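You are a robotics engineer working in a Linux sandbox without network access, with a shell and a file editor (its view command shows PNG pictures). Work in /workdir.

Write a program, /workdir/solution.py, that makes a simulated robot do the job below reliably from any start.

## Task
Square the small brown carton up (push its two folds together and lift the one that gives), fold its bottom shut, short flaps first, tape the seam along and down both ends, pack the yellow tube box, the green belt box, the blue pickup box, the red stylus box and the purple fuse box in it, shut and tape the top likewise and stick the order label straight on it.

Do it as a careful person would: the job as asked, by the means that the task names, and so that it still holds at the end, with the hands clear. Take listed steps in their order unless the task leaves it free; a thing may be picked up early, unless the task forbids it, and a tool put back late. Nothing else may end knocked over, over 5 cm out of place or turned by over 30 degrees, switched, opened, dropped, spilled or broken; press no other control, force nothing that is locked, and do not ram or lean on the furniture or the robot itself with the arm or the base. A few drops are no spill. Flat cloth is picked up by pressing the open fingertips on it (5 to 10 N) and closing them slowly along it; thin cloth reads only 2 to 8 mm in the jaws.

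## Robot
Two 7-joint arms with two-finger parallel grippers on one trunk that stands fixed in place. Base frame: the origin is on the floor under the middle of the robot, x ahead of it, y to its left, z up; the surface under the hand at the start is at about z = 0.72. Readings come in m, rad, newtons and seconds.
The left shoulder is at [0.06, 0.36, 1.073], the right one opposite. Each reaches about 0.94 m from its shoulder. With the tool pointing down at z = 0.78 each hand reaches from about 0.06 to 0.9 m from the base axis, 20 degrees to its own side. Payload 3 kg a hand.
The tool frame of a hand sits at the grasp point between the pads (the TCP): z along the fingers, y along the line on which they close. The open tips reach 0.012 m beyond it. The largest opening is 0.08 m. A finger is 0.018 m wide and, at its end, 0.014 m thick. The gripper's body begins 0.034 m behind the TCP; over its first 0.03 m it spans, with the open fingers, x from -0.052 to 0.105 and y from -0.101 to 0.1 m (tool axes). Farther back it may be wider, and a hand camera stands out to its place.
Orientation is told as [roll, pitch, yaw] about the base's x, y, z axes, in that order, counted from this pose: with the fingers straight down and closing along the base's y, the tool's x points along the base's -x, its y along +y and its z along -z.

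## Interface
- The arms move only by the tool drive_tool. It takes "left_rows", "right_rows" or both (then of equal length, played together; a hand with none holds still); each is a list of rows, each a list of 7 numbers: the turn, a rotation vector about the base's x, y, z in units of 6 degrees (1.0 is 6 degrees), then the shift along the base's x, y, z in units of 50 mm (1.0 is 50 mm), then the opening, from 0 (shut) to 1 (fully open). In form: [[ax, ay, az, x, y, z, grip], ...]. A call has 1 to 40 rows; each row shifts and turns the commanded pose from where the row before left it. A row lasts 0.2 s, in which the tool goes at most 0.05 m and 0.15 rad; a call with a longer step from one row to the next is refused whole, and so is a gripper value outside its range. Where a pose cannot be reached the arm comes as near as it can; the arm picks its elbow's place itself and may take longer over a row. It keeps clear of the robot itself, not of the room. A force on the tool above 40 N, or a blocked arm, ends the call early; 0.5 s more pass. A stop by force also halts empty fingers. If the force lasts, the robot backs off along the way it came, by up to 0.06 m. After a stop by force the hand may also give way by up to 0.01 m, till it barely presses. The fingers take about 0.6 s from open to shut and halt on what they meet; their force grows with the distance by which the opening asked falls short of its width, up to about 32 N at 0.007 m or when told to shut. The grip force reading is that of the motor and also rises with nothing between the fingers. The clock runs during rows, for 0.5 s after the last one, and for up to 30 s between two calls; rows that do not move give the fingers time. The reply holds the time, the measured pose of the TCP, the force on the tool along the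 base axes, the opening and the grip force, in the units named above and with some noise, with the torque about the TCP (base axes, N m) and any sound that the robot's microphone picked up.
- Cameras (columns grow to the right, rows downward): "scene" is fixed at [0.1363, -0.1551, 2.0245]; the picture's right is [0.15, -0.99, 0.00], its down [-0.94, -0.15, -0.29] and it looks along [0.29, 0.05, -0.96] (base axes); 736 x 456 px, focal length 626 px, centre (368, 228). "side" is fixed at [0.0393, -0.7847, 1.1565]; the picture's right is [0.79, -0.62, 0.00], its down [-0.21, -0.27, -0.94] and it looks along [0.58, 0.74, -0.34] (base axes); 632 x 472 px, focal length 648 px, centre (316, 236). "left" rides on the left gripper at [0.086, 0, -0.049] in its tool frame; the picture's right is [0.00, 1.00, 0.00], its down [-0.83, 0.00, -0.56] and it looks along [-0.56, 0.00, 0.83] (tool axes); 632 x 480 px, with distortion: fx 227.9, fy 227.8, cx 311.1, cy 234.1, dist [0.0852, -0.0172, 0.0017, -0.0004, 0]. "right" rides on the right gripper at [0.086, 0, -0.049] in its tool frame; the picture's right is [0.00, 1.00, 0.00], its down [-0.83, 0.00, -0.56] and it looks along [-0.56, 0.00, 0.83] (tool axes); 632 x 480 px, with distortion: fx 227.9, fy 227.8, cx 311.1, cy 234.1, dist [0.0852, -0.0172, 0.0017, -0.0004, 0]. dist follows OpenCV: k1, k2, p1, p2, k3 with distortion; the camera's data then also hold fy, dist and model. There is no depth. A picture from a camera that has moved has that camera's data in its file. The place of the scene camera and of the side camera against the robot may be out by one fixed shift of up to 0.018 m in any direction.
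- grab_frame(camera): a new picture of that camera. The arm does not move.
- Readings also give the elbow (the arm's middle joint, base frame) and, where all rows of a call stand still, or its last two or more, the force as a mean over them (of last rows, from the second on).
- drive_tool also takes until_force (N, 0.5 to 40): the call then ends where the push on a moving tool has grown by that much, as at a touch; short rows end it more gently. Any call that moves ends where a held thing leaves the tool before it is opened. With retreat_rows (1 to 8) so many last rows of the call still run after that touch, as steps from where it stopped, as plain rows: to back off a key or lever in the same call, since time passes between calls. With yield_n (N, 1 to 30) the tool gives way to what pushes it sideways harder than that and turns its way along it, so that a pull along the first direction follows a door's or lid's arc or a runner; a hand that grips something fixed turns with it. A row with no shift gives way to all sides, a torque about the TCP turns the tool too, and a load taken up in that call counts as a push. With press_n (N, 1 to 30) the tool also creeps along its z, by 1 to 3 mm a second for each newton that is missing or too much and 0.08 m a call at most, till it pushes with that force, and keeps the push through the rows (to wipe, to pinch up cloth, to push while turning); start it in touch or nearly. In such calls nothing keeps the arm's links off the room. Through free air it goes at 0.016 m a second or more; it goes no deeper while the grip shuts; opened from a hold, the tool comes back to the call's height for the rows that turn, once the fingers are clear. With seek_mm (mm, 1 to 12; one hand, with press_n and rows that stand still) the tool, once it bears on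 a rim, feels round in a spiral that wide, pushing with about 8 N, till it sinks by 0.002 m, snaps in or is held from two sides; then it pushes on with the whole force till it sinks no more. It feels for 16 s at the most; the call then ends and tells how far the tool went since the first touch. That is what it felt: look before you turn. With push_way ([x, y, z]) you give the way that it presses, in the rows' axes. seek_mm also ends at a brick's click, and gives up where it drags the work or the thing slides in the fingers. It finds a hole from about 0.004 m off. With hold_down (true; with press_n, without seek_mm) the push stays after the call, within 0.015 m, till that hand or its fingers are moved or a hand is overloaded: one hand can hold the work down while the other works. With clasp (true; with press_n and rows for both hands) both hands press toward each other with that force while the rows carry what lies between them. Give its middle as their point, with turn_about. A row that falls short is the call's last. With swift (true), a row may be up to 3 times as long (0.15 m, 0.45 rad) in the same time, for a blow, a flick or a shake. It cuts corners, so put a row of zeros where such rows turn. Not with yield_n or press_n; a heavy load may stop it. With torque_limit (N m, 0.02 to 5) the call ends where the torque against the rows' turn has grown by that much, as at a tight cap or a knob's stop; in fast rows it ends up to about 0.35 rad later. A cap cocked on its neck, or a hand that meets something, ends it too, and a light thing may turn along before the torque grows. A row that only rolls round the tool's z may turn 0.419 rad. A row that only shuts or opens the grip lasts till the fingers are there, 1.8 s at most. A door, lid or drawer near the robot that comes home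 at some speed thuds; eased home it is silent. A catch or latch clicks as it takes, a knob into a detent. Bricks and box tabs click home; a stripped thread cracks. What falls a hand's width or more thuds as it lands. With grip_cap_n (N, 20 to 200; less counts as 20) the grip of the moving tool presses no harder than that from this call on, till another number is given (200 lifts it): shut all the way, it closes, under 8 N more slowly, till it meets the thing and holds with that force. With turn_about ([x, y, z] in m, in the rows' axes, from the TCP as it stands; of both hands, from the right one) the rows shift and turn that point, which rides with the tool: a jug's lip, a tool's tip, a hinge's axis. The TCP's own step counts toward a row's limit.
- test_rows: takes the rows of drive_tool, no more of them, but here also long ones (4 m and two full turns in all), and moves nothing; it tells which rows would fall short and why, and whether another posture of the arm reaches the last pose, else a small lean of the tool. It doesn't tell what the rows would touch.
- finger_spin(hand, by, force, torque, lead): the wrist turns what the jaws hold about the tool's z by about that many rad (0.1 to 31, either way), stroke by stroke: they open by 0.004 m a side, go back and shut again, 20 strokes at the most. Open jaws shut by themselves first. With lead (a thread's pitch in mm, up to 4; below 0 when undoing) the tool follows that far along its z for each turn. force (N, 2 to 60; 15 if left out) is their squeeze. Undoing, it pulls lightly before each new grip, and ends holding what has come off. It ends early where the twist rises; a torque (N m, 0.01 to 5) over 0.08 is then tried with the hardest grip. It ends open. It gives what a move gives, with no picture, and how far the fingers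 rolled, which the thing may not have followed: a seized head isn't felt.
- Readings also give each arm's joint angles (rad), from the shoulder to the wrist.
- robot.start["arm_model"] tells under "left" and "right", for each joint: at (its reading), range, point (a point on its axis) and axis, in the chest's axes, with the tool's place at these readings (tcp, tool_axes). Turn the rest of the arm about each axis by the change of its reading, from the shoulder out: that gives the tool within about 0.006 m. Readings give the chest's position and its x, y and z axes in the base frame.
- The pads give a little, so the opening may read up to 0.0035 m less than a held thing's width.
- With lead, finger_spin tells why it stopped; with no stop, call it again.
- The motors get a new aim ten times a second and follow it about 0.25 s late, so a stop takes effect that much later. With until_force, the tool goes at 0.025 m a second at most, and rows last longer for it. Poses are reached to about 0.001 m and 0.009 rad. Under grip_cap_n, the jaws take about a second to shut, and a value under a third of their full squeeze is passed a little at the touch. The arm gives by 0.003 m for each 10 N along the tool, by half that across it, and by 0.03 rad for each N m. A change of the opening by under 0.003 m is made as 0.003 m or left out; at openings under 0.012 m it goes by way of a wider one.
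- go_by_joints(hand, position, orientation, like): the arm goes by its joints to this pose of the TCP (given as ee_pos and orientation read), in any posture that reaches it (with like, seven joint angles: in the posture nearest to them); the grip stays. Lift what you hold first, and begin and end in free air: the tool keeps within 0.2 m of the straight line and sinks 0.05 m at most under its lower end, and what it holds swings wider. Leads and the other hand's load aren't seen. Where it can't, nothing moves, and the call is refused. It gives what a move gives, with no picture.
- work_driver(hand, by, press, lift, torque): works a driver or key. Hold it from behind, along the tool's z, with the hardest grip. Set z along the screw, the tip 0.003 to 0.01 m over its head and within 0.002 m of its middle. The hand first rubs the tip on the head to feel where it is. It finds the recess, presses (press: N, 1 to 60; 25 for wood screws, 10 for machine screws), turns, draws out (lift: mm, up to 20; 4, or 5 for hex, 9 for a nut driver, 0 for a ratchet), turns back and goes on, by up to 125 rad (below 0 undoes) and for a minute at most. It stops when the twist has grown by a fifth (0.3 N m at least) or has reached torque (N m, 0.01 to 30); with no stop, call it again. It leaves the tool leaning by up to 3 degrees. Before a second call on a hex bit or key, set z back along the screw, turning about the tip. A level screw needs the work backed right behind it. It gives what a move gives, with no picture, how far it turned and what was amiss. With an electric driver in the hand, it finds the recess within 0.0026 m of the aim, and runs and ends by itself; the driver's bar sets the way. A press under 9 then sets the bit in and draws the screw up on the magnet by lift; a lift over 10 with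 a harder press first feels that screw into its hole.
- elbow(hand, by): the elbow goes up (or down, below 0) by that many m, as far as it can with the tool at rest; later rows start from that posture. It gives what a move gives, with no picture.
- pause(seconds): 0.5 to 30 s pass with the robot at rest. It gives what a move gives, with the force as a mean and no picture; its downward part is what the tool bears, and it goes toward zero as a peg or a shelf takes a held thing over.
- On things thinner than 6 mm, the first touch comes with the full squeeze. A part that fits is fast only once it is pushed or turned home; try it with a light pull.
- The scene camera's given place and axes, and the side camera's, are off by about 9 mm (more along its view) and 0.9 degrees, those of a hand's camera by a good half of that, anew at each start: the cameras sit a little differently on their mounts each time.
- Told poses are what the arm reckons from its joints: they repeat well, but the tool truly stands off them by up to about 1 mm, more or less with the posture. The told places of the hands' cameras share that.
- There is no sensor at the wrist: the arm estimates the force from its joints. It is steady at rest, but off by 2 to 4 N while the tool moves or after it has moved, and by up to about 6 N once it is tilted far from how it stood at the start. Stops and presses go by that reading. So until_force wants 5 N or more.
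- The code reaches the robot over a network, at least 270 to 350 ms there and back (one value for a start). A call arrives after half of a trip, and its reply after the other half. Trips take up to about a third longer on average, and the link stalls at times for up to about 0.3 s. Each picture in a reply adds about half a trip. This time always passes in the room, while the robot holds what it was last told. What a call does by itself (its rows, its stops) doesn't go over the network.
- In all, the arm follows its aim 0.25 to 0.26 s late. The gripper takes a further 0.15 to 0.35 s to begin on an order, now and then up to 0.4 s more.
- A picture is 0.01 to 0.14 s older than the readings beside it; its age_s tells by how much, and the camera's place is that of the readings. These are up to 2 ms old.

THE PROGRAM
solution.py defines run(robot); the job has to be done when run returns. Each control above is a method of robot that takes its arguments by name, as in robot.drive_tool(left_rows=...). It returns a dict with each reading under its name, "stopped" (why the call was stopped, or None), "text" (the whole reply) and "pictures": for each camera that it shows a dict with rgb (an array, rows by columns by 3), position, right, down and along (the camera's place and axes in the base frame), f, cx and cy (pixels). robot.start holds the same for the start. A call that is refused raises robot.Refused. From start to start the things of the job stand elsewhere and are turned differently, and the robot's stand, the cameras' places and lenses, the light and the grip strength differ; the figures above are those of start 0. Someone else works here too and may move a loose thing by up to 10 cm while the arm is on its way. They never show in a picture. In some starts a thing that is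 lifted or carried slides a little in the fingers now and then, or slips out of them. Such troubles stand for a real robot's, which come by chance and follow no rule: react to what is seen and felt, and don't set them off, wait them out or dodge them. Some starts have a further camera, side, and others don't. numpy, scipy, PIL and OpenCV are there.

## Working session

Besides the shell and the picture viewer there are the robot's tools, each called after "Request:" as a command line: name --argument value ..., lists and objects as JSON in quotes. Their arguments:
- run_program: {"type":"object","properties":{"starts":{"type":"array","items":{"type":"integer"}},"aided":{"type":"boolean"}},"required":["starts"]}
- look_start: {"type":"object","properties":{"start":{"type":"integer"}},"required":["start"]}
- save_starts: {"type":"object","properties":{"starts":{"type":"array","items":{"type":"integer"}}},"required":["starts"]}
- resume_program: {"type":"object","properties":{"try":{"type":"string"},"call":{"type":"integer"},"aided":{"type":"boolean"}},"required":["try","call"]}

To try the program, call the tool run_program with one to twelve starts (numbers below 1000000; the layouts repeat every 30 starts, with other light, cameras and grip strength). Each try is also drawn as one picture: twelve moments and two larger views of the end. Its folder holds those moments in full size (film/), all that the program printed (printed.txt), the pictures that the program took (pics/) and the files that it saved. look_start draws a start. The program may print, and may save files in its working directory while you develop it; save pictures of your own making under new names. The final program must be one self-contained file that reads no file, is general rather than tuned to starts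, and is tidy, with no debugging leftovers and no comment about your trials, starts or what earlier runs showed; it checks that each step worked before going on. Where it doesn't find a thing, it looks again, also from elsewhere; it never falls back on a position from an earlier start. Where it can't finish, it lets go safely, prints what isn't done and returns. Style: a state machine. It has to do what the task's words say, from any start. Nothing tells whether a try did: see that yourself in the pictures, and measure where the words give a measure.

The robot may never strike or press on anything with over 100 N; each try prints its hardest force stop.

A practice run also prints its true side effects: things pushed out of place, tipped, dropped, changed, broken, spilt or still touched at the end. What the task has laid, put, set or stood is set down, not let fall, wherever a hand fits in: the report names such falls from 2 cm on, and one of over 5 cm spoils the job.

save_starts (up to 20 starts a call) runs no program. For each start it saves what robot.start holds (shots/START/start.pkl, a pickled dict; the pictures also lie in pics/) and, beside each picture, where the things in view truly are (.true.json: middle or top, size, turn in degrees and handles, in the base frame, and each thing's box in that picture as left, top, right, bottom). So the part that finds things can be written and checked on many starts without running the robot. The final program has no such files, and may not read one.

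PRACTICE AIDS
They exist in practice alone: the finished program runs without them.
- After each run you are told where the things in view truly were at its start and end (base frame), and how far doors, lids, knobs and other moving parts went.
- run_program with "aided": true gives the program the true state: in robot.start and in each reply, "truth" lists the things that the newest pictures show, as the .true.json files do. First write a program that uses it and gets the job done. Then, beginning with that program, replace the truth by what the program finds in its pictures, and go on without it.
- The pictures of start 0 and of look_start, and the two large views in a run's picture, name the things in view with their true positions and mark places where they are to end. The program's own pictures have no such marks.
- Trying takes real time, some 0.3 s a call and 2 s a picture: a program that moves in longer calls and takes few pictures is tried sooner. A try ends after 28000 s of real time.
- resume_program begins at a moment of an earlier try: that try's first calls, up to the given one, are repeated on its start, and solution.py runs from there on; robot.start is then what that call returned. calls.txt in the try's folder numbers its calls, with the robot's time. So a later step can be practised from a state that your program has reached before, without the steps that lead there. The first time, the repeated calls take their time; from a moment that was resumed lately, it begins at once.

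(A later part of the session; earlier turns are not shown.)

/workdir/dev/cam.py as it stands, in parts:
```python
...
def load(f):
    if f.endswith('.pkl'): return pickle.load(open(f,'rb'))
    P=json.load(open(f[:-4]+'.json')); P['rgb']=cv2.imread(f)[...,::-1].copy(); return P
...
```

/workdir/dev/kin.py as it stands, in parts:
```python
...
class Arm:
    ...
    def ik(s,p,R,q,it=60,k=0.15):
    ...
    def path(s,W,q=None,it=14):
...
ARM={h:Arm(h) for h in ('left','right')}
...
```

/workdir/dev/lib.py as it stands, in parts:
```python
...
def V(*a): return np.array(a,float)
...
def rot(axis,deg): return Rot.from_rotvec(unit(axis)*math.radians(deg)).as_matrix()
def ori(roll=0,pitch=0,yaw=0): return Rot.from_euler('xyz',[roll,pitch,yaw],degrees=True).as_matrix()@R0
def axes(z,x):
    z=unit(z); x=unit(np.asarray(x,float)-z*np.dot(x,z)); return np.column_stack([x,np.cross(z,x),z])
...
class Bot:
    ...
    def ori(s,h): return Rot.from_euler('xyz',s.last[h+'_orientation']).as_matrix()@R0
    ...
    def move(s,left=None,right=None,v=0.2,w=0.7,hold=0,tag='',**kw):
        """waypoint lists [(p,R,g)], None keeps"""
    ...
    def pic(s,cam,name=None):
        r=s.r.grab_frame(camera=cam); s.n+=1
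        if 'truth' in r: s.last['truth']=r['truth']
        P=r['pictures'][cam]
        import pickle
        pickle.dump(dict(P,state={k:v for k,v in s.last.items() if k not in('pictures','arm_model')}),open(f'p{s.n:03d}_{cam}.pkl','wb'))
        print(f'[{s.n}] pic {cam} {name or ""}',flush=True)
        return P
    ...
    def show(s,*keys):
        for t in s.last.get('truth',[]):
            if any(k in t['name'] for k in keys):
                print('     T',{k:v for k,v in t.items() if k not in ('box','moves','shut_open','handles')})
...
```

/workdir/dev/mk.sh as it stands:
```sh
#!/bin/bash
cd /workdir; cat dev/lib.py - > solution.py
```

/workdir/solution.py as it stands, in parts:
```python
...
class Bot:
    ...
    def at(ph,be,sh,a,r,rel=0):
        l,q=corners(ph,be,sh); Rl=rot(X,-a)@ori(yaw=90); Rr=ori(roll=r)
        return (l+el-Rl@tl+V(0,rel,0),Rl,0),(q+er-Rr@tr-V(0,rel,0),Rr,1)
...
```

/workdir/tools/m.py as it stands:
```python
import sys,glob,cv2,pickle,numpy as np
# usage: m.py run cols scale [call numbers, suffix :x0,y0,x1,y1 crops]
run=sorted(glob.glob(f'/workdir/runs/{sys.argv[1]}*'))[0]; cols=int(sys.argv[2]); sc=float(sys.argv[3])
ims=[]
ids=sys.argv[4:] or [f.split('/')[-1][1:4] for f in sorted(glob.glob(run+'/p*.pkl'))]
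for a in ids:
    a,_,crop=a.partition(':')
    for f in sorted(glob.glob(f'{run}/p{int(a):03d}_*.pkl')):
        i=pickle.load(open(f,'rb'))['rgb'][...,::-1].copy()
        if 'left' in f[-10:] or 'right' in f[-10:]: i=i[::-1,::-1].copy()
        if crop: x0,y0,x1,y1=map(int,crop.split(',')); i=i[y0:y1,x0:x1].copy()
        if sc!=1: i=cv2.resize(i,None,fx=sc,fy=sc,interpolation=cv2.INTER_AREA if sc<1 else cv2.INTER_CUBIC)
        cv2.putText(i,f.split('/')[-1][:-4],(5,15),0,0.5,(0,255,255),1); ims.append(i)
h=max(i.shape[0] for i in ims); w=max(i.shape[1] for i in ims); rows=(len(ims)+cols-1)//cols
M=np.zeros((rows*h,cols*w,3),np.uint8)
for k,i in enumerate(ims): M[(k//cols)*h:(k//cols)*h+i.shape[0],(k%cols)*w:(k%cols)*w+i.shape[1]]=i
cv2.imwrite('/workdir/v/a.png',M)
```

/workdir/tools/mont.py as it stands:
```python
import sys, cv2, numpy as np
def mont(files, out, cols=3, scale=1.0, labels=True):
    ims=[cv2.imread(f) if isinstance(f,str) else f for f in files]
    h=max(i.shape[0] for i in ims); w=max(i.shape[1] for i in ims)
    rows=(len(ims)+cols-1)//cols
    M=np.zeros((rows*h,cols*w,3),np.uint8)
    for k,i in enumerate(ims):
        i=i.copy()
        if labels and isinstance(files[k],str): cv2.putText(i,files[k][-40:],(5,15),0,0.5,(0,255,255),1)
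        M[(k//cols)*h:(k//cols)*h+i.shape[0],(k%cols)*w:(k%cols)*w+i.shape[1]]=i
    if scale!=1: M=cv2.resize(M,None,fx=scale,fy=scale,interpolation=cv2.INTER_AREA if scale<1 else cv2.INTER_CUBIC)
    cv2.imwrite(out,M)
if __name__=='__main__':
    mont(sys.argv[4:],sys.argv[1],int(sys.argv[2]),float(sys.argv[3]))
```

```bash
cd /workdir; python3 tools/m.py 007 2 1; sed -n '/^def run/,$p' runs/010_start0/solution.py; sed -n '/^def run/,$p' runs/007_start0/solution.py
```

```text
def run(robot):
    b=Bot(robot); b.q=True
    c=b.truth('small brown carton')['centre']; xc=c[0]; yl=c[1]+0.1; yr=yl-0.335
    Rr=ori(roll=12); tr=V(0,-0.04,0.012)
    def L(y,a,dz=0):
        R=rot(X,-a)@ori(yaw=90); t=math.radians(a); off=min(0.018*math.cos(t),0.004/max(math.tan(t),1e-6))
        return (V(xc,y+off,0.7320+dz)-R@V(-0.009,0,0.012),R,0)
    Rg=lambda y,z:(V(xc-0.015,y,z)-Rr@tr,Rr,1)
    def at(th):
        t=math.radians(th); pre=np.interp(th,[2,5,10,20,40],[0.0105,0.0105,0.007,0.004,0.002])
        y=yl-0.135*(1-math.cos(t))
        return L(y-pre,np.interp(th,[18,70],[0,38])),Rg(yr+pre-np.interp(th,[2,70],[0,0.002]),0.7335+0.135*math.sin(t)-0.0017)
    def go(ths,v=0.04):
        W=[at(t) for t in ths]; b.move(left=[w[0] for w in W],right=[w[1] for w in W],v=v,tag=f'both th={ths[-1]}',hold=2); b.ang()
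    b.move(left=[L(yl+0.005,0,0.1),L(yl+0.005,0,0.012),L(yl+0.005,0)],right=[Rg(yr-0.005,0.84),Rg(yr-0.005,0.749),Rg(yr-0.005,0.7365)],v=[0.22,0.15,0.02],tag='both')
    b.pic('side')
    b.q=False
    go([2],0.03); go([5,8,12,16,20],0.03); go([30,40,50],0.06); go([60,70],0.06); b.pic('side')
    b.move(right=[(b.p['right']+V(0,-0.03,0),),(b.p['right']+V(0,-0.06,0.0),)],v=0.04,hold=3); b.ang()
    b.pic('side')
    b.r.pause(seconds=3); b.pic('scene'); b.ang()
def run(robot):
    b=Bot(robot)
    # close views
    b.move(right=[(V(0.5,-0.33,0.9),),(V(0.50,-0.325,0.757),ori(pitch=-15))],left=[(V(0.5,0.1,0.95),),(V(0.46,0.0,0.80),)])
    b.pic('right')
    b.move(right=[(V(0.42,-0.32,0.765),ori(pitch=-25))],left=[(V(0.42,0.02,0.765),ori(pitch=-25))])
    b.pic('right'); b.pic('left')
    b.move(right=[(V(0.42,-0.32,0.85),ori()),(V(0.46,-0.31,0.85),ori(yaw=90)),(V(0.46,-0.31,0.757),ori(yaw=90))],left=[(V(0.5,0.2,0.95),ori())])
    b.pic('right')
```

View /workdir/v/a.png

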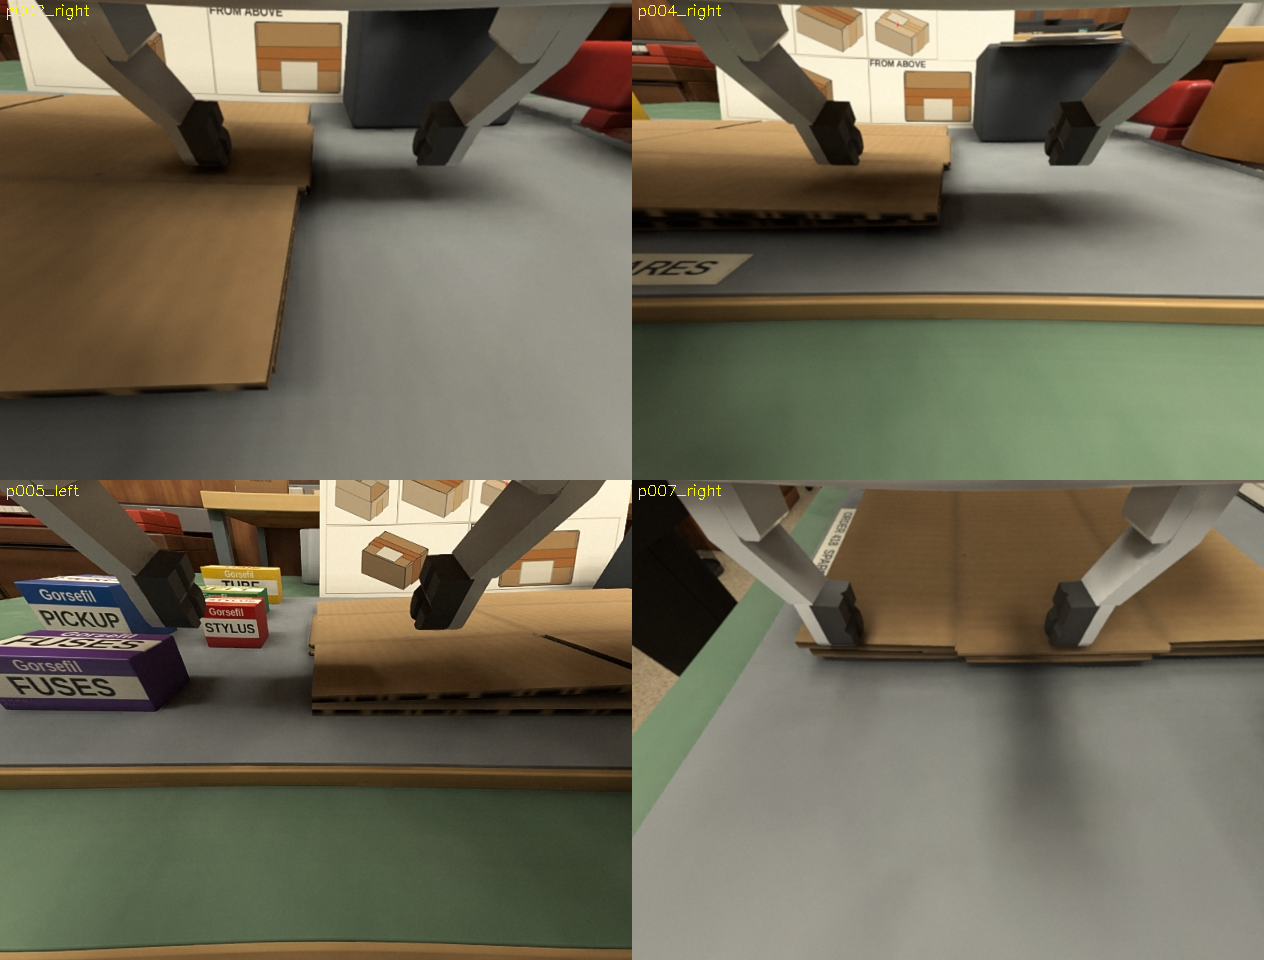

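```bash
cd /workdir; ls pics runs/003_start0/pics runs/004_start0/pics v; cat runs/003_start0/printed.txt | cut -c1-150 | head -40
```

```text
pics:

runs/003_start0/pics:
000_left.json
000_left.png
000_right.json
000_right.png
000_scene.json
000_scene.png
000_side.json
000_side.png
002_scene.json
002_scene.png

runs/004_start0/pics:
000_left.json
000_left.png
000_right.json
000_right.png
000_scene.json
000_scene.png
000_side.json
000_side.png
002_right.json
002_right.png
004_right.json
004_right.png
007_right.json
007_right.png
009_right.json
009_right.png
011_right.json
011_right.png
014_right.json
014_right.png
017_right.json
017_right.png
019_right.json
019_right.png
021_scene.json
021_scene.png
022_side.json
022_side.png

v:
a.png
b.png
/workdir/runs/003_start0 ['.link', 'solution.py', 'printed.txt', 'pics'] 3.13.15 (main, Aug  5 2026, 12:25:43) [GCC 15.3.0]
['Refused', 'start']
['shots', 'solution.py', 'v', 'tools', 'pics', 'start0', 'runs']
9.387535095214844 t: 2.3
left_ee_pos: [0.5171, 0.2669, 1.1043]
left_orientation: [0.0, -0.002, 0.0]
left_wrist_force: [-0.5, 1.0, -0.7]
left_ft_torque: [-0.16, -0.14, 0.08]
left_gripper_width: 0.08
left_grasp_force: 0.0
left_joint angles: [0.141, -0.269, 0.056, 2.278, 0.016, 1.131, 0.188]
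left_elbow: [0.055, 0.3558, 1.4001]
right_ee_pos: [0.5029, -0.3439, 1.0717]
right_orientation: [0.0, 0.0, 0.0]
right_wrist_force: [1.6, 3.3, -0.6]
right_ft_torque: [-0.46, 0.03, 0.01]
right_gripper_width: 0.08
right_grasp_force: 0.0
right_joint angles: [0.056, -0.312, -0.019, 2.407, -0.005, 1.047, 0.042]
right_elbow: [0.0409, -0.3628, 1.3991]
left joints allow a turn about the tool's z of: [4.014, -1.92]
right joints allow a turn about the tool's z of: [2.094, -3.84]
chest position: [-0.0002, -0.0, 1.0731]
chest axes: [[1.0, 0.0, 0.0001], [0.0, 1.0, 0.0], [-0.0001, 0.0, 1.0]] [] ['stopped', 'text', 't', 'left_ee_pos', 'left_orientation', 'left_wrist_forc
2.627910614013672 taken ['scene'] ['stopped', 'text', 'taken', 'truth', 'pictures']
8.313055753707886 t: 4.5
left_ee_pos: [0.5169, 0.2669, 1.1044]
left_orientation: [0.0, -0.002, 0.0]
left_wrist_force: [-1.1, 0.6, 0.1]
left_ft_torque: [-0.06, -0.24, 0.1]
left_gripper_width: 0.08
left_grasp_force: 0.1
left_joint angles: [0.141, -0.271, 0.056, 2.279, 0.016, 1.131, 0.188]
left_elbow: [0.055, 0.3558, 1.4001]
right_ee_pos: [0.5026, -0.3438, 1.0721]
right_orientation: [0.286, 0.374, 0.351]
right_wrist_force: [0.6, 2.7, -0.3]
right_ft_torque: [-0.25, 0.02, 0.2]
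right_gripper_width: 0.08
right_grasp_force: 0.1
```

```bash
cd /workdir; P=runs/004_start0/pics; python3 tools/mont.py v/a.png 2 1 $P/002_right.png $P/004_right.png $P/007_right.png $P/009_right.png $P/011_right.png $P/014_right.png
```

```text
(no output)
```

View /workdir/v/a.png

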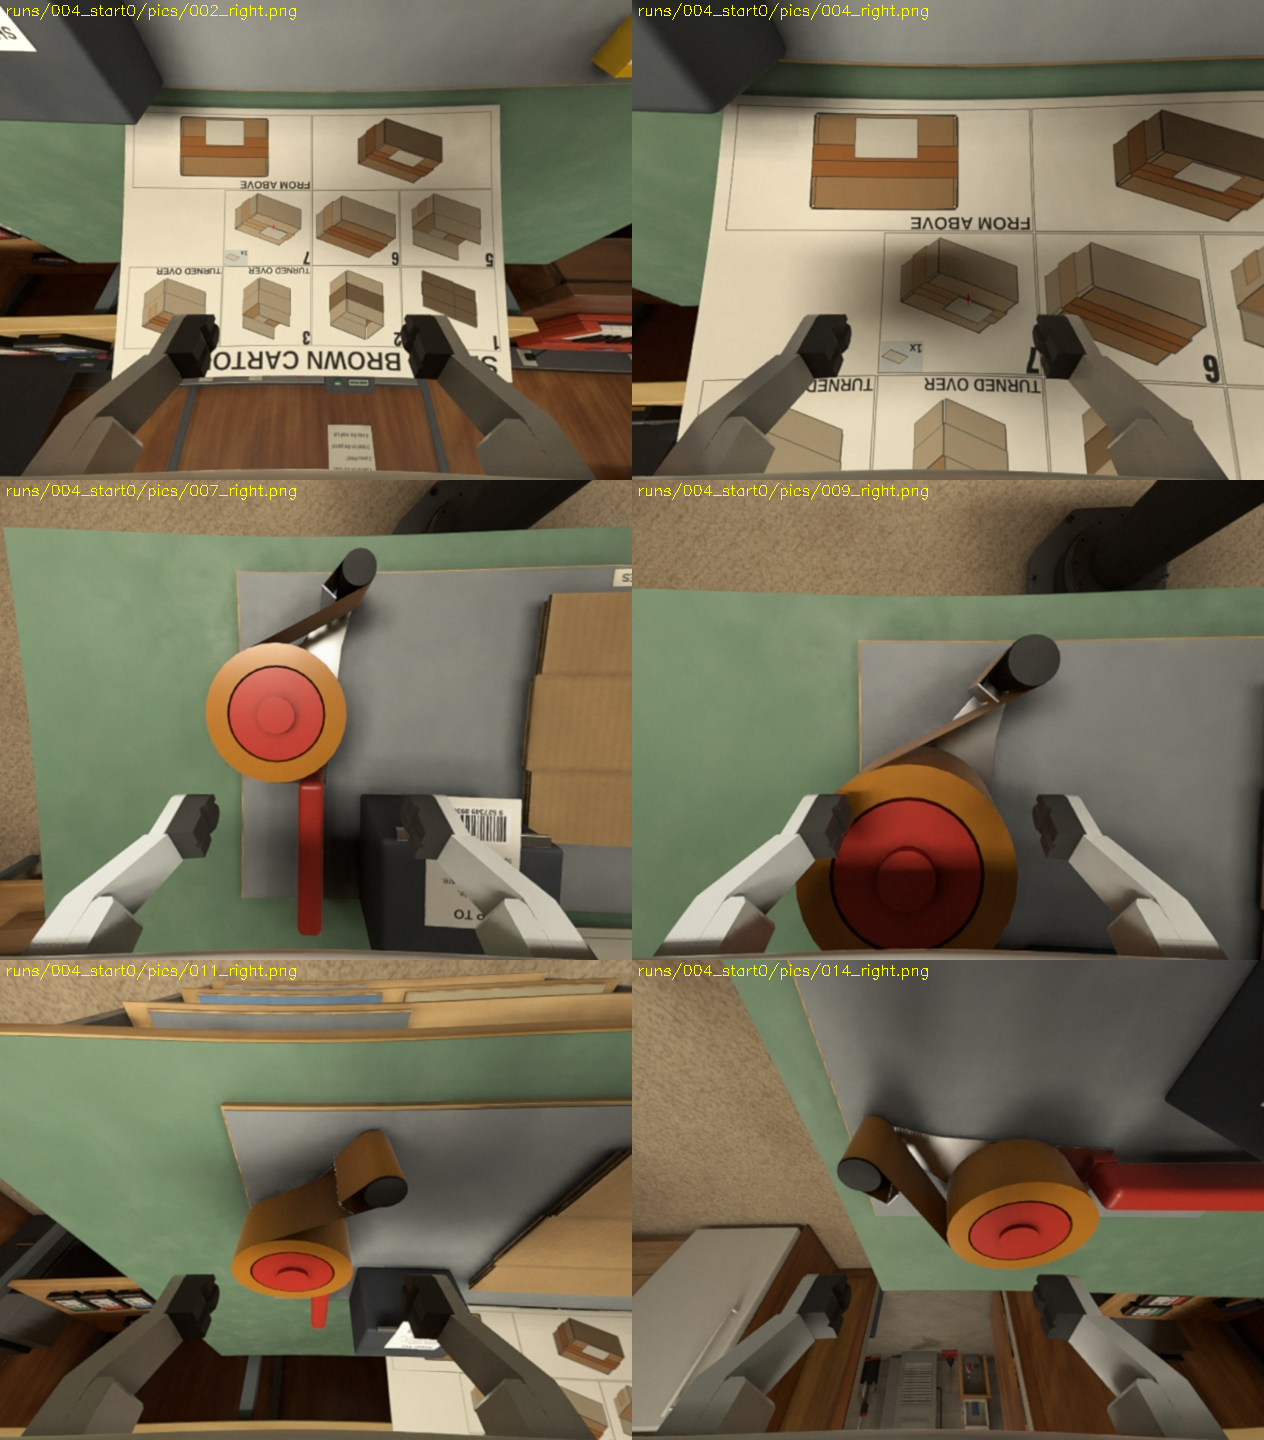

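```bash
cd /workdir; dev/mk.sh <<'E'
def run(robot):
    b=Bot(robot)
    b.show('gun')
    b.move(right=[(V(0.59,-0.521,0.87),ori(),0.5)],left=[(V(0.5,0.1,1.05),)],tag='right'); b.pic('right'); b.show('gun')
    b.move(right=[(V(0.59,-0.521,0.785),)],v=0.1,tag='right')
    b.move(right=[(V(0.59,-0.521,0.760),)],v=0.015,tag='right',until_force=6)
    b.move(right=[(b.p['right']+V(0,0,0.002),),(None,None,0)],hold=5,tag='right'); b.pic('side'); b.show('gun')
    b.move(right=[(b.p['right']+V(0,0,0.06),)],v=0.05,hold=3,tag='right'); b.pic('side'); b.show('gun')
    b.pic('right'); b.show('gun')
E
```

```text
(no output)
```

Request:
run_program --starts '[0]' --aided true

```text
start 0: the program ran to its end; ended at 14 s after 9 calls; force stops 0; side effects: sc gun is still touched; picture: runs/012_start0/film.png
truly, at the start (base frame, m): small brown carton middle [0.528, -0.084, 0.732], turned -90.0 degrees; yellow tube box middle [0.679, 0.102, 0.747], turned -90.0 degrees; small brown carton inside top [0.491, -0.084, 0.801], turned -90.0 degrees; green belt box middle [0.599, 0.103, 0.741], turned -90.0 degrees; blue pickup box middle [0.514, 0.148, 0.747], turned -90.0 degrees; red stylus box middle [0.513, 0.068, 0.743], turned -90.0 degrees; purple fuse box middle [0.434, 0.104, 0.741], turned -90.0 degrees; order label middle [0.614, -0.41, 0.805], turned -90.0 degrees; small brown carton back wall middle [0.527, -0.219, 0.74], turned to 178.0 degrees (shut 90.0, open 0.0); small brown carton back top flap middle [0.604, -0.22, 0.74], turned to 0.0 degrees (shut 90.0, open 0.0); small brown carton right wall middle [0.527, -0.252, 0.734], turned to 2.0 degrees (shut 90.0, open 0.0); small brown carton right top flap middle [0.6, -0.252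, 0.734], turned to -0.0 degrees (shut 90.0, open 0.0); packing job board middle [0.552, -0.202, 0.725], turned -90.0 degrees; small brown carton back bottom flap middle [0.449, -0.219, 0.74], turned to 0.0 degrees (shut 90.0, open 0.0); small brown carton right bottom flap middle [0.453, -0.251, 0.734], turned to -0.0 degrees (shut 90.0, open 0.0); label feeder middle [0.652, -0.41, 0.767], turned -90.0 degrees
truly, at the end (base frame, m): small brown carton middle [0.528, -0.084, 0.732], turned -90.0 degrees; yellow tube box middle [0.679, 0.102, 0.747], turned -90.0 degrees; small brown carton inside top [0.491, -0.084, 0.801], turned -90.0 degrees; green belt box middle [0.599, 0.103, 0.741], turned -90.0 degrees; blue pickup box middle [0.514, 0.148, 0.747], turned -90.0 degrees; red stylus box middle [0.513, 0.068, 0.743], turned -90.0 degrees; purple fuse box middle [0.434, 0.104, 0.741], turned -90.0 degrees; order label middle [0.614, -0.41, 0.805], turned -90.0 degrees; red tape gun middle [0.552, -0.538, 0.819], turned 180.0 degrees; label feeder middle [0.652, -0.41, 0.767], turned -90.0 degrees; small brown carton right top flap middle [0.6, -0.252, 0.734], turned to -0.0 degrees (shut 90.0, open 0.0); small brown carton right wall middle [0.527, -0.252, 0.734], turned to 2.0 degrees (shut 90.0, open 0.0); small brown carton back top flap middle [0.604, -0.22, 0.74], turned to 0.0 degrees (shut 90.0, open 0.0); small brown carton right bottom flap middle [0.453, -0.251, 0.734], turned to -0.0 degrees (shut 90.0, open 0.0); small brown carton back wall middle [0.527, -0.219, 0.74], turned to 178.0 degrees (shut 90.0, open 0.0); packing job board middle [0.552, -0.202, 0.725], turned -90.0 degrees
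truly, parts that move: small brown carton back wall turns from 90 (shut) to 0 (open) degrees: 178 at the start, 178 to 178 on the way, 178 at the end; small brown carton back top flap turns from 90 (shut) to 0 (open) degrees: 0 at the start, 0 to 0 on the way, 0 at the end; small brown carton right wall turns from 90 (shut) to 0 (open) degrees: 2 at the start, 2 to 2 on the way, 2 at the end; small brown carton right top flap turns from 90 (shut) to 0 (open) degrees: -0 at the start, -0 to -0 on the way, -0 at the end; small brown carton back bottom flap turns from 90 (shut) to 0 (open) degrees: 0 at the start, 0 to 0 on the way, 0 at the end; small brown carton right bottom flap turns from 90 (shut) to 0 (open) degrees: -0 at the start, -0 to -0 on the way, -0 at the end; small brown carton left wall turns from 90 (shut) to 0 (open) degrees: 2 at the start, 2 to 2 on the way, 2 at the end
[1] right left+right rows=8 real=8.1 t=2.3 stop=None 
     l p=[0.5007, 0.1005, 1.0493] e=[ 0.7  0.5 -0.7] er=[0.  0.  0.1] F=[-1.0, 1.2, -0.5] T=[-0.15, -0.11, -0.03] w=0.08 gf=0.0
     r p=[0.5902, -0.5213, 0.8708] e=[ 0.2 -0.3  0.8] er=[0.1 0.  0.1] F=[0.1, 1.8, -1.1] T=[-0.29, -0.11, 0.08] w=0.04 gf=0.0
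[2] pic right 
     T {'name': 'red tape gun', 'centre': [0.552, -0.537, 0.759], 'size': [0.307, 0.125, 0.058], 'yaw': 180.0, 'tilt': 0, 'foot_top_z': [0.73, 0.788]}
[3] right right rows=5 real=6.3 t=4.7 stop=None 
     r p=[0.5896, -0.5212, 0.7855] e=[-0.4 -0.2  0.5] er=[-0.  -0.1 -0.1] F=[0.1, 2.3, 1.9] T=[-0.36, -0.14, 0.1] w=0.04 gf=0.1
[4] right right rows=9 real=7.7 t=6.8 stop=stopped in row 7 (right hand): the force on the tool changed by as much as was asked; the commanded pose now lies on the row's line, as far along as the tool got ["stopped in row 7 (right hand): the force on the tool changed by as much as was asked; the commanded pose now lies on the row's line, as far along as the tool got"]
     r p=[0.5897, -0.521, 0.7717] e=[-0.3  0.  11.7] er=[ 0.1 -0.1  0. ] F=[0.6, 1.5, 0.1] T=[-0.13, -0.11, 0.12] w=0.04 gf=0.1
[5] right right rows=7 real=24.6 t=9.5 stop=None 
     r p=[0.5894, -0.5208, 0.7741] e=[-0.3  0.2  0.4] er=[-0.1 -0.1 -0.1] F=[-1.01, 1.77, 1.58] T=[-0.58, -0.22, -0.08] w=0.0218 gf=32.3
[6] pic side 
     T {'name': 'red tape gun', 'centre': [0.551, -0.538, 0.759], 'size': [0.307, 0.125, 0.058], 'yaw': 180.0, 'tilt': 0, 'foot_top_z': [0.73, 0.788]}
[7] right right rows=9 real=16.2 t=12.6 stop=None 
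     r p=[0.5898, -0.5212, 0.834] e=[ 0.1 -0.2  0.3] er=[0.1 0.1 0. ] F=[0.84, 2.13, -4.18] T=[-0.09, -0.2, 0.14] w=0.0218 gf=31.7
[8] pic side 
     T {'name': 'red tape gun', 'centre': [0.552, -0.538, 0.819], 'size': [0.307, 0.125, 0.058], 'yaw': 180.0, 'tilt': 0, 'foot_top_z': [0.789, 0.849]}
[9] pic right 
     T {'name': 'red tape gun', 'centre': [0.552, -0.538, 0.819], 'size': [0.307, 0.125, 0.058], 'yaw': 180.0, 'tilt': 0, 'foot_top_z': [0.789, 0.849]}
```

```bash
cd /workdir; cat > /tmp/r.py <<'E'
from kin import *
import json,glob
print(ARM['right'].rng)
Bs=[]
for s in range(30):
    T={t['name']:t for t in json.load(open(f'/workdir/shots/{s}/pics/000_scene.true.json'))['things']}
    if 'packing job board' in T: Bs.append(T['packing job board']['centre'][:2])
Bs=np.array(Bs); print(np.round(Bs[np.argsort(Bs[:,0])],2).tolist())
def gun(C,phi,s,z,e,grip):
    tz=V(math.cos(phi),math.sin(phi),0); t=np.cross(Z,tz); e=math.radians(e)
    u=t*math.cos(e)+Z*math.sin(e); n=-t*math.sin(e)+Z*math.cos(e)
    return V(C[0],C[1],z)+s*t+0.179*u+0.0345*n-0.015*tz, axes(tz,u*grip)
rng=np.random.default_rng(0)
A=ARM['right']
for B in [(0.46,-0.2),(0.46,0.0),(0.66,-0.2),(0.66,0.0)]:
  for ph in (0,30,60,90):
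    for grip in (1,-1):
        res=[]
        for top in (0.89,0.82):
            C=(B[0]-0.05,B[1]+0.03)
            W=[gun(C,math.radians(ph),*a,grip) for a in [(0,top+0.012,70),(-0.1,top+0.012,80),(-0.112,top-0.05,115),(-0.1,top+0.012,80),(0.1,top+0.012,50),(0.112,top,20),(0.112,top-0.06,20),(0.112,top-0.06,50)]]
            best=None
            for k in range(6):
                q0=A.at.copy() if k==0 else rng.uniform(A.rng[:,0],A.rng[:,1])*0.6+A.rng.mean(1)*0.4
                q,e=A.ik(*W[0],q0,80)
                if e>0.002: continue
                o=A.path(W[1:],q); err=max(x[1] for x in o); m=min(x[2] for x in o)
                sc=(err<0.003,m[0])
                if best is None or sc>best[0]: best=(sc,err,m,q)
            res.append('none' if best is None else 'err %.3f m %.2f j%d q %s'%(best[1],*best[2],np.round(best[3],1)))
        print(B,ph,grip,' | '.join(res),flush=True)
E
time ./k /tmp/r.py
```

```text
[[-2.86234  2.86234]
 [-1.72788  1.72788]
 [-2.86234  2.86234]
 [ 0.10472  3.03687]
 [-2.86234  2.86234]
 [-0.57596  3.12414]
 [-3.64774  2.07694]]
[[0.46, -0.05], [0.46, -0.05], [0.46, -0.1], [0.46, -0.1], [0.51, -0.05], [0.51, -0.2], [0.51, -0.15], [0.51, -0.1], [0.51, -0.05], [0.51, 0.0], [0.55, -0.2], [0.56, 0.0], [0.56, -0.06], [0.56, 0.0], [0.56, -0.05], [0.56, -0.2], [0.6, -0.06], [0.6, -0.15], [0.6, -0.01], [0.6, -0.06], [0.61, -0.15], [0.61, -0.1], [0.61, 0.0], [0.66, -0.1], [0.66, -0.2], [0.66, 0.0], [0.66, -0.1]]
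(0.46, -0.2) 0 1 err 0.426 m 0.00 j2 q [-0.4 -1.6  1.7  2.7  2.8 -0.   1.7] | err 0.310 m 0.00 j4 q [ 0.4 -0.4  0.6  3.  -2.1  1.1 -0.7]
(0.46, -0.2) 0 -1 none | err 0.348 m 0.00 j2 q [-0.5 -1.4  2.   3.   0.9 -0.5  0.7]
(0.46, -0.2) 30 1 none | none
(0.46, -0.2) 30 -1 none | none
(0.46, -0.2) 60 1 err 0.529 m 0.00 j2 q [-1.9  1.3  2.1  2.9  2.3  0.2 -0.5] | none
(0.46, -0.2) 60 -1 err 0.274 m 0.00 j2 q [ 1.4 -1.7 -1.8  2.9 -2.5  0.1  0.3] | err 0.665 m 0.00 j2 q [-2.   0.8  2.   3.   2.   0.7 -3.5]
(0.46, -0.2) 90 1 err 0.759 m 0.00 j2 q [-0.  -0.4 -0.1  2.8  1.5  1.6  0.3] | err 0.442 m 0.00 j2 q [-0.  -0.1 -0.1  2.8  1.5  1.6  0.1]
(0.46, -0.2) 90 -1 err 0.784 m 0.00 j2 q [ 0.8 -0.6 -0.9  2.8  1.3  1.2 -2.7] | err 0.393 m 0.00 j2 q [ 0.6 -0.2 -0.7  2.8  1.4  1.5 -3. ]
(0.46, 0.0) 0 1 err 0.000 m 0.02 j4 q [-0.4 -1.   1.4  2.5 -1.3  0.4 -1. ] | err 0.000 m 0.11 j4 q [-0.5 -1.1  1.6  2.5 -1.3  0.5 -0.9]
(0.46, 0.0) 0 -1 err 0.047 m 0.00 j4 q [-0.5 -1.5  1.5  2.6 -0.2  0.1  1.3] | err 0.340 m 0.00 j4 q [-0.2  0.9  1.5  2.5 -2.4  2.1  1.9]
(0.46, 0.0) 30 1 err 0.245 m 0.00 j5 q [-1.   0.6  2.   2.7 -2.6  1.2 -1.1] | err 0.203 m 0.00 j5 q [ 1.4 -0.1 -0.4  2.7 -2.5  1.2 -0.6]
(0.46, 0.0) 30 -1 err 0.200 m 0.00 j2 q [-0.8  0.9  1.8  2.8 -2.8  1.4  1.7] | none
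(0.46, 0.0) 60 1 err 0.356 m 0.00 j5 q [ 0.7 -0.3  0.1  2.7  2.9  0.9 -0.1] | none
(0.46, 0.0) 60 -1 none | none
(0.46, 0.0) 90 1 err 0.094 m 0.00 j4 q [ 0.6 -0.2 -0.   2.7  2.   1.2  0.3] | err 0.000 m 0.05 j4 q [ 2.1 -0.5 -1.5  2.6  1.9  0.9 -0.1]
(0.46, 0.0) 90 -1 err 0.170 m 0.00 j4 q [ 0.8 -0.2 -0.2  2.7  2.   1.2 -2.9] | err 0.270 m 0.00 j4 q [ 0.7 -0.  -0.1  2.7  2.   1.3 -3.1]
(0.66, -0.2) 0 1 err 0.164 m 0.00 j5 q [-0.8 -0.2  1.3  2.5 -2.5  0.8 -0.6] | err 0.167 m 0.00 j5 q [ 0.   0.1  0.5  2.5 -2.6  1.1 -0.7]
(0.66, -0.2) 0 -1 none | err 0.239 m 0.00 j2 q [ 2.   1.1 -1.5  2.4 -2.5  0.5 -2.9]
(0.66, -0.2) 30 1 none | none
(0.66, -0.2) 30 -1 none | none
(0.66, -0.2) 60 1 err 0.000 m 0.15 j4 q [-1.5  0.8  1.7  2.4  1.8  0.5 -0. ] | err 0.000 m 0.15 j4 q [-0.9  0.2  1.   2.5  2.   1.1  0. ]
(0.66, -0.2) 60 -1 err 0.230 m 0.00 j7 q [ 0.5 -0.1 -0.4  2.5  2.1  1.2 -2.9] | err 0.215 m 0.00 j7 q [ 0.3  0.1 -0.2  2.5  2.1  1.3 -3. ]
(0.66, -0.2) 90 1 err 0.000 m 0.12 j4 q [-0.1  0.2  0.1  2.2  1.5  1.6  0.4] | err 0.000 m 0.21 j4 q [-0.2  0.3  0.1  2.2  1.5  1.6  0.3]
(0.66, -0.2) 90 -1 err 0.000 m 0.00 j4 q [ 1.8 -1.1 -1.6  2.3  0.7  0.8 -2.4] | err 0.216 m 0.00 j7 q [-0.   0.3 -0.1  2.2  1.5  1.6 -2.9]
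(0.66, 0.0) 0 1 err 0.000 m 0.30 j2 q [-1.1 -1.1  1.6  2.  -1.7  0.2 -0.7] | err 0.000 m 0.28 j5 q [ 1.3  0.4 -0.5  2.1 -2.1  1.  -0.8]
(0.66, 0.0) 0 -1 err 0.193 m 0.00 j5 q [-0.2  0.5  1.1  2.1 -2.4  1.4  1.9] | err 0.270 m 0.00 j5 q [-0.2  0.8  1.2  2.2 -2.6  1.6  1.9]
(0.66, 0.0) 30 1 none | none
(0.66, 0.0) 30 -1 none | none
(0.66, 0.0) 60 1 err 0.089 m 0.00 j5 q [0.3 0.1 0.3 2.2 2.5 0.9 0.1] | err 0.000 m 0.07 j5 q [ 2.4 -1.  -1.8  2.1  2.4  0.5 -0.7]
(0.66, 0.0) 60 -1 err 0.216 m 0.00 j5 q [ 0.8  0.1 -0.2  2.3  2.5  0.9 -3. ] | err 0.234 m 0.00 j5 q [ 0.7  0.3 -0.2  2.3  2.5  1.1 -3.1]
(0.66, 0.0) 90 1 err 0.000 m 0.28 j4 q [ 0.6  0.3 -0.3  2.1  1.9  1.4  0.4] | err 0.000 m 0.28 j2 q [0.1 0.4 0.2 2.1 1.8 1.3 0.3]
(0.66, 0.0) 90 -1 err 0.163 m 0.00 j7 q [ 0.3  0.3  0.1  2.1  1.8  1.3 -2.7] | err 0.190 m 0.00 j7 q [ 0.2  0.4  0.1  2.1  1.8  1.3 -2.9]
real	0m18.175s
user	0m18.039s
sys	0m0.100s
```

View /workdir/runs/012_start0/film.png

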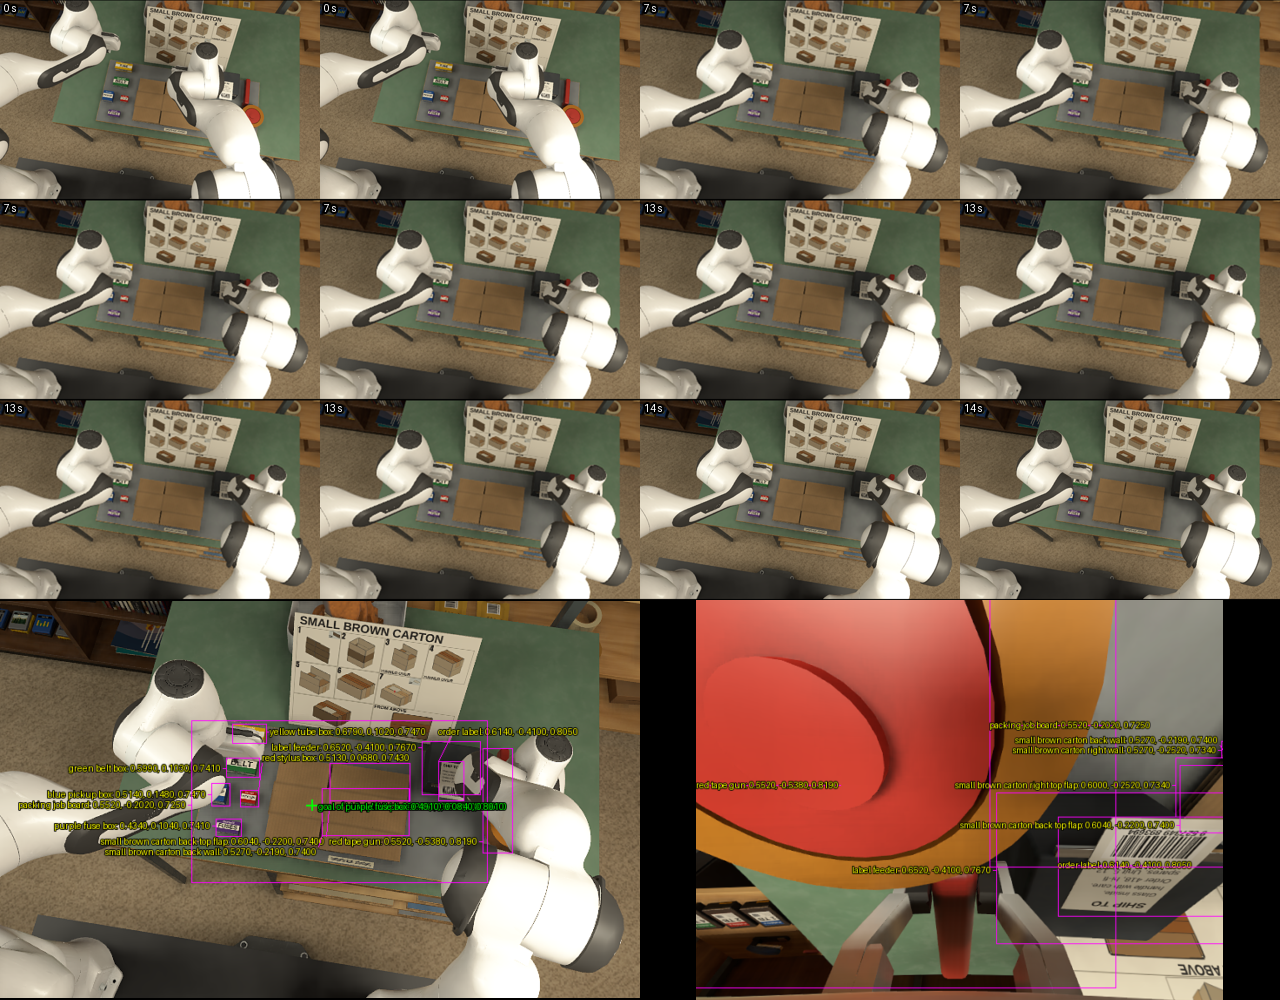

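```bash
cd /workdir; sed -i 's/for ph in (0,30,60,90)/for ph in (120,150,180,210)/; s/\[(0.46,-0.2),(0.46,0.0),(0.66,-0.2),(0.66,0.0)\]/[(0.46,-0.1),(0.51,-0.2),(0.51,0.0),(0.66,-0.2),(0.66,0.0)]/' /tmp/r.py; ./k /tmp/r.py | tail -n +9; grep -ho '"name": "[^"]*leaf[^}]*}' shots/0/pics/*.true.json | head -2; grep -ho '"name": "[^"]*"' shots/*/pics/*.true.json | sort | uniq -c
```

```text
(0.46, -0.1) 120 1 err 0.000 m 0.01 j4 q [-0.5 -0.   0.6  2.4  1.3  1.8  0.3] | err 0.000 m 0.09 j4 q [ 1.2  0.3 -1.1  2.4  1.4  2.   0.1]
(0.46, -0.1) 120 -1 err 0.204 m 0.00 j4 q [ 0.5 -0.  -0.3  2.4  1.3  1.8 -2.8] | err 0.000 m 0.00 j4 q [ 1.9 -1.  -1.7  2.5  0.6  1.  -2.5]
(0.46, -0.1) 150 1 err 0.000 m 0.62 j4 q [ 0.5  0.3 -0.4  2.   1.   2.2  0.2] | err 0.000 m 0.54 j2 q [0.1 0.4 0.1 2.  0.9 2.  0.2]
(0.46, -0.1) 150 -1 err 0.003 m 0.00 j7 q [-0.9  0.8  1.3  2.1  0.6  1.7 -2.5] | err 0.000 m 0.23 j7 q [-0.8  0.9  1.2  2.1  0.4  1.6 -2.5]
(0.46, -0.1) 180 1 err 0.000 m 0.42 j2 q [0.3 0.6 0.  1.5 0.6 2.5 0.2] | err 0.009 m 0.29 j2 q [ 0.5  0.7 -0.2  1.6  0.6  2.4  0. ]
(0.46, -0.1) 180 -1 err 0.000 m 0.27 j2 q [-0.1  0.6  0.6  1.6  0.5  2.4 -2.8] | err 0.008 m 0.21 j2 q [-0.1  0.8  0.6  1.6  0.4  2.2 -2.8]
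(0.46, -0.1) 210 1 err 0.000 m 0.34 j6 q [ 0.5  0.8  0.1  1.2  0.1  2.8 -0.2] | err 0.000 m 0.38 j2 q [ 0.4  0.9  0.3  1.2  0.1  2.6 -0. ]
(0.46, -0.1) 210 -1 err 0.144 m 0.00 j2 q [ 1.3  1.4 -1.4  1.1  0.   2.8  1.4] | err 0.575 m 0.00 j6 q [ 1.3  1.5 -1.4  1.1  0.2  2.8  1.6]
(0.51, -0.2) 120 1 err 0.000 m 0.28 j4 q [-1.9 -0.6  1.7  2.2  1.3  2.5  0.1] | err 0.000 m 0.40 j4 q [-2.  -0.8  1.8  2.2  1.4  2.5 -0.1]
(0.51, -0.2) 120 -1 err 0.000 m 0.21 j4 q [ 1.7 -1.  -1.6  2.4  0.5  1.3 -2.4] | err 0.000 m 0.27 j2 q [ 1.7 -1.1 -1.8  2.4  0.4  1.3 -2.4]
(0.51, -0.2) 150 1 err 0.000 m 0.63 j2 q [-0.1  0.4  0.1  1.8  0.8  2.3  0.3] | err 0.000 m 0.48 j2 q [ 0.1  0.5 -0.   1.8  0.7  2.2  0.1]
(0.51, -0.2) 150 -1 err 0.000 m 0.34 j7 q [-1.   0.8  1.2  1.9  0.5  2.  -2.5] | err 0.000 m 0.29 j2 q [-0.4  0.6  0.5  1.9  0.6  2.1 -2.8]
(0.51, -0.2) 180 1 err 0.000 m 0.54 j6 q [0.1 0.7 0.1 1.4 0.4 2.6 0.1] | err 0.000 m 0.36 j2 q [0.  0.8 0.2 1.4 0.3 2.5 0.1]
(0.51, -0.2) 180 -1 err 0.000 m 0.18 j2 q [-0.4  0.8  0.8  1.5  0.3  2.5 -2.7] | err 0.000 m 0.10 j7 q [-0.5  1.   1.   1.5  0.1  2.4 -2.6]
(0.51, -0.2) 210 1 err 0.000 m 0.38 j6 q [ 0.4  0.8  0.   1.2 -0.2  2.7 -0.5] | err 0.073 m 0.00 j2 q [ 0.4  0.8  0.   1.2 -0.2  2.6 -0.5]
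(0.51, -0.2) 210 -1 err 0.167 m 0.00 j2 q [ 1.2  1.3 -1.4  1.3 -0.1  2.6  1.5] | err 0.287 m 0.00 j2 q [ 1.2  1.4 -1.3  1.3  0.1  2.6  1.6]
(0.51, 0.0) 120 1 err 0.000 m 0.16 j4 q [-1.6 -0.6  1.8  2.2  1.8  2.2  0.4] | err 0.000 m 0.24 j4 q [-1.7 -0.8  1.9  2.2  1.9  2.3  0.3]
(0.51, 0.0) 120 -1 err 0.166 m 0.00 j7 q [ 0.4  0.2 -0.1  2.2  1.4  1.7 -2.7] | err 0.205 m 0.00 j7 q [ 0.3  0.3  0.   2.2  1.4  1.7 -2.9]
(0.51, 0.0) 150 1 err 0.061 m 0.34 j2 q [ 0.8  0.6 -0.5  1.7  1.3  2.3  0.4] | err 2.017 m 0.00 j1 q [0.2 0.6 0.2 1.7 1.  2.  0.4]
(0.51, 0.0) 150 -1 err 0.060 m 0.13 j2 q [ 0.2  0.5  0.2  1.7  1.   2.  -2.7] | err 1.927 m 0.00 j2 q [ 0.1  0.6  0.4  1.7  0.9  1.9 -2.7]
(0.51, 0.0) 180 1 err 1.812 m 0.00 j1 q [0.2 0.9 0.4 1.1 0.8 2.5 0.6] | err 0.117 m 0.07 j2 q [ 0.5  1.  -0.   1.   0.9  2.5  0.4]
(0.51, 0.0) 180 -1 err 1.612 m 0.00 j3 q [ 0.   1.   0.7  1.1  0.6  2.4 -2.4] | err 0.116 m 0.06 j2 q [ 0.1  1.1  0.6  1.1  0.5  2.4 -2.6]
(0.51, 0.0) 210 1 none | none
(0.51, 0.0) 210 -1 none | none
(0.66, -0.2) 120 1 err 2.175 m 0.00 j1 q [-0.1  0.5  0.1  1.7  1.1  2.   0.5] | err 0.084 m 0.05 j2 q [ 0.2  0.7 -0.3  1.7  1.3  2.1  0.3]
(0.66, -0.2) 120 -1 err 1.916 m 0.00 j1 q [-0.2  0.5  0.1  1.7  1.1  2.  -2.7] | err 1.829 m 0.00 j2 q [-0.2  0.6  0.2  1.7  1.1  1.9 -2.7]
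(0.66, -0.2) 150 1 err 0.139 m 0.14 j2 q [-0.2  1.   0.3  1.   0.9  2.4  0.6] | err 0.726 m 0.00 j2 q [-0.1  1.   0.2  1.   0.8  2.4  0.5]
(0.66, -0.2) 150 -1 err 0.140 m 0.13 j2 q [-0.2  1.   0.4  1.   0.8  2.4 -2.5] | err 1.388 m 0.00 j2 q [-0.2  1.1  0.4  1.   0.7  2.3 -2.5]
(0.66, -0.2) 180 1 none | none
(0.66, -0.2) 180 -1 none | none
(0.66, -0.2) 210 1 none | none
(0.66, -0.2) 210 -1 none | none
(0.66, 0.0) 120 1 err 2.295 m 0.00 j2 q [0.1 0.6 0.2 1.7 1.3 1.7 0.6] | err 2.003 m 0.00 j1 q [0.1 0.7 0.2 1.6 1.3 1.7 0.5]
(0.66, 0.0) 120 -1 err 1.950 m 0.00 j2 q [ 0.1  0.6  0.2  1.7  1.3  1.7 -2.6] | err 1.803 m 0.00 j1 q [ 0.1  0.7  0.3  1.6  1.3  1.7 -2.7]
(0.66, 0.0) 150 1 err 2.223 m 0.00 j2 q [0.2 1.1 0.2 0.8 1.1 2.2 0.9] | err 0.233 m 0.06 j2 q [0.2 1.2 0.3 0.7 1.  2.2 0.8]
(0.66, 0.0) 150 -1 err 0.909 m 0.00 j2 q [ 0.1  1.1  0.3  0.8  1.1  2.2 -2.3] | err 0.232 m 0.07 j2 q [ 0.3  1.2 -0.   0.7  1.3  2.3 -2.4]
(0.66, 0.0) 180 1 none | none
(0.66, 0.0) 180 -1 none | none
(0.66, 0.0) 210 1 none | none
(0.66, 0.0) 210 -1 none | none
    120 "name": "blue pickup box"
     52 "name": "carton leaflet"
    120 "name": "green belt box"
     76 "name": "label feeder"
    120 "name": "order label"
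    108 "name": "packing job board"
    120 "name": "purple fuse box"
    120 "name": "red stylus box"
     20 "name": "red tape gun"
     80 "name": "small brown carton back bottom flap"
    108 "name": "small brown carton back top flap"
    120 "name": "small brown carton back wall"
     52 "name": "small brown carton front bottom flap"
     52 "name": "small brown carton front top flap"
    120 "name": "small brown carton inside"
     40 "name": "small brown carton left bottom flap"
     44 "name": "small brown carton left top flap"
     72 "name": "small brown carton left wall"
     56 "name": "small brown carton right bottom flap"
     40 "name": "small brown carton right top flap"
     40 "name": "small brown carton right wall"
    120 "name": "small brown carton"
    120 "name": "yellow tube box"
```

```bash
cd /workdir; grep -ho '"name": "carton leaflet"[^}]*}' shots/0/pics/*.true.json | head -1
cat >> dev/lib.py <<'E'
def gunpose(roller,phi,e):
    tz=V(math.cos(math.radians(phi)),math.sin(math.radians(phi)),0); t=np.cross(Z,tz); e=math.radians(e)
    u=t*math.cos(e)+Z*math.sin(e); n=-t*math.sin(e)+Z*math.cos(e)
    return roller+0.179*u+0.0345*n-0.015*tz, axes(tz,u)
E
dev/mk.sh <<'E'
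def run(robot):
    b=Bot(robot); b.q=True
    b.move(right=[(V(0.59,-0.45,0.93),ori(yaw=90),0.5),(V(0.59,-0.521,0.87),ori(yaw=179.9),0.5),(V(0.59,-0.521,0.785),),(V(0.59,-0.521,0.774),)],v=[.2,.2,.1,.02],tag='right')
    b.move(right=[(None,None,0)],hold=4,tag='right')
    p0=V(0.55,-0.09,0.742+0.012); t=np.cross(Z,V(math.cos(2.618),math.sin(2.618),0))
    Rl=rot(X,-30)@ori(yaw=90)
    b.move(right=[(V(0.59,-0.521,0.95),),gunpose(p0+V(0,-0.1,0.08),150,55),gunpose(p0+V(0,0,0.02),150,55)],left=[(V(0.45,0.1,0.95),Rl,0),(V(0.44,-0.02,0.80),),(V(0.44,-0.02,0.762),)],tag='both')
    b.move(left=[(V(0.44,-0.02,0.74),)],v=0.015,until_force=10,tag='left')
    b.pic('side'); b.show('gun'); b.pic('right')
    b.move(right=[gunpose(p0-V(0,0,0.015),150,55)],v=0.015,until_force=6,tag='right'); b.pic('side'); b.show('gun')
E
```

```text
(no output)
```

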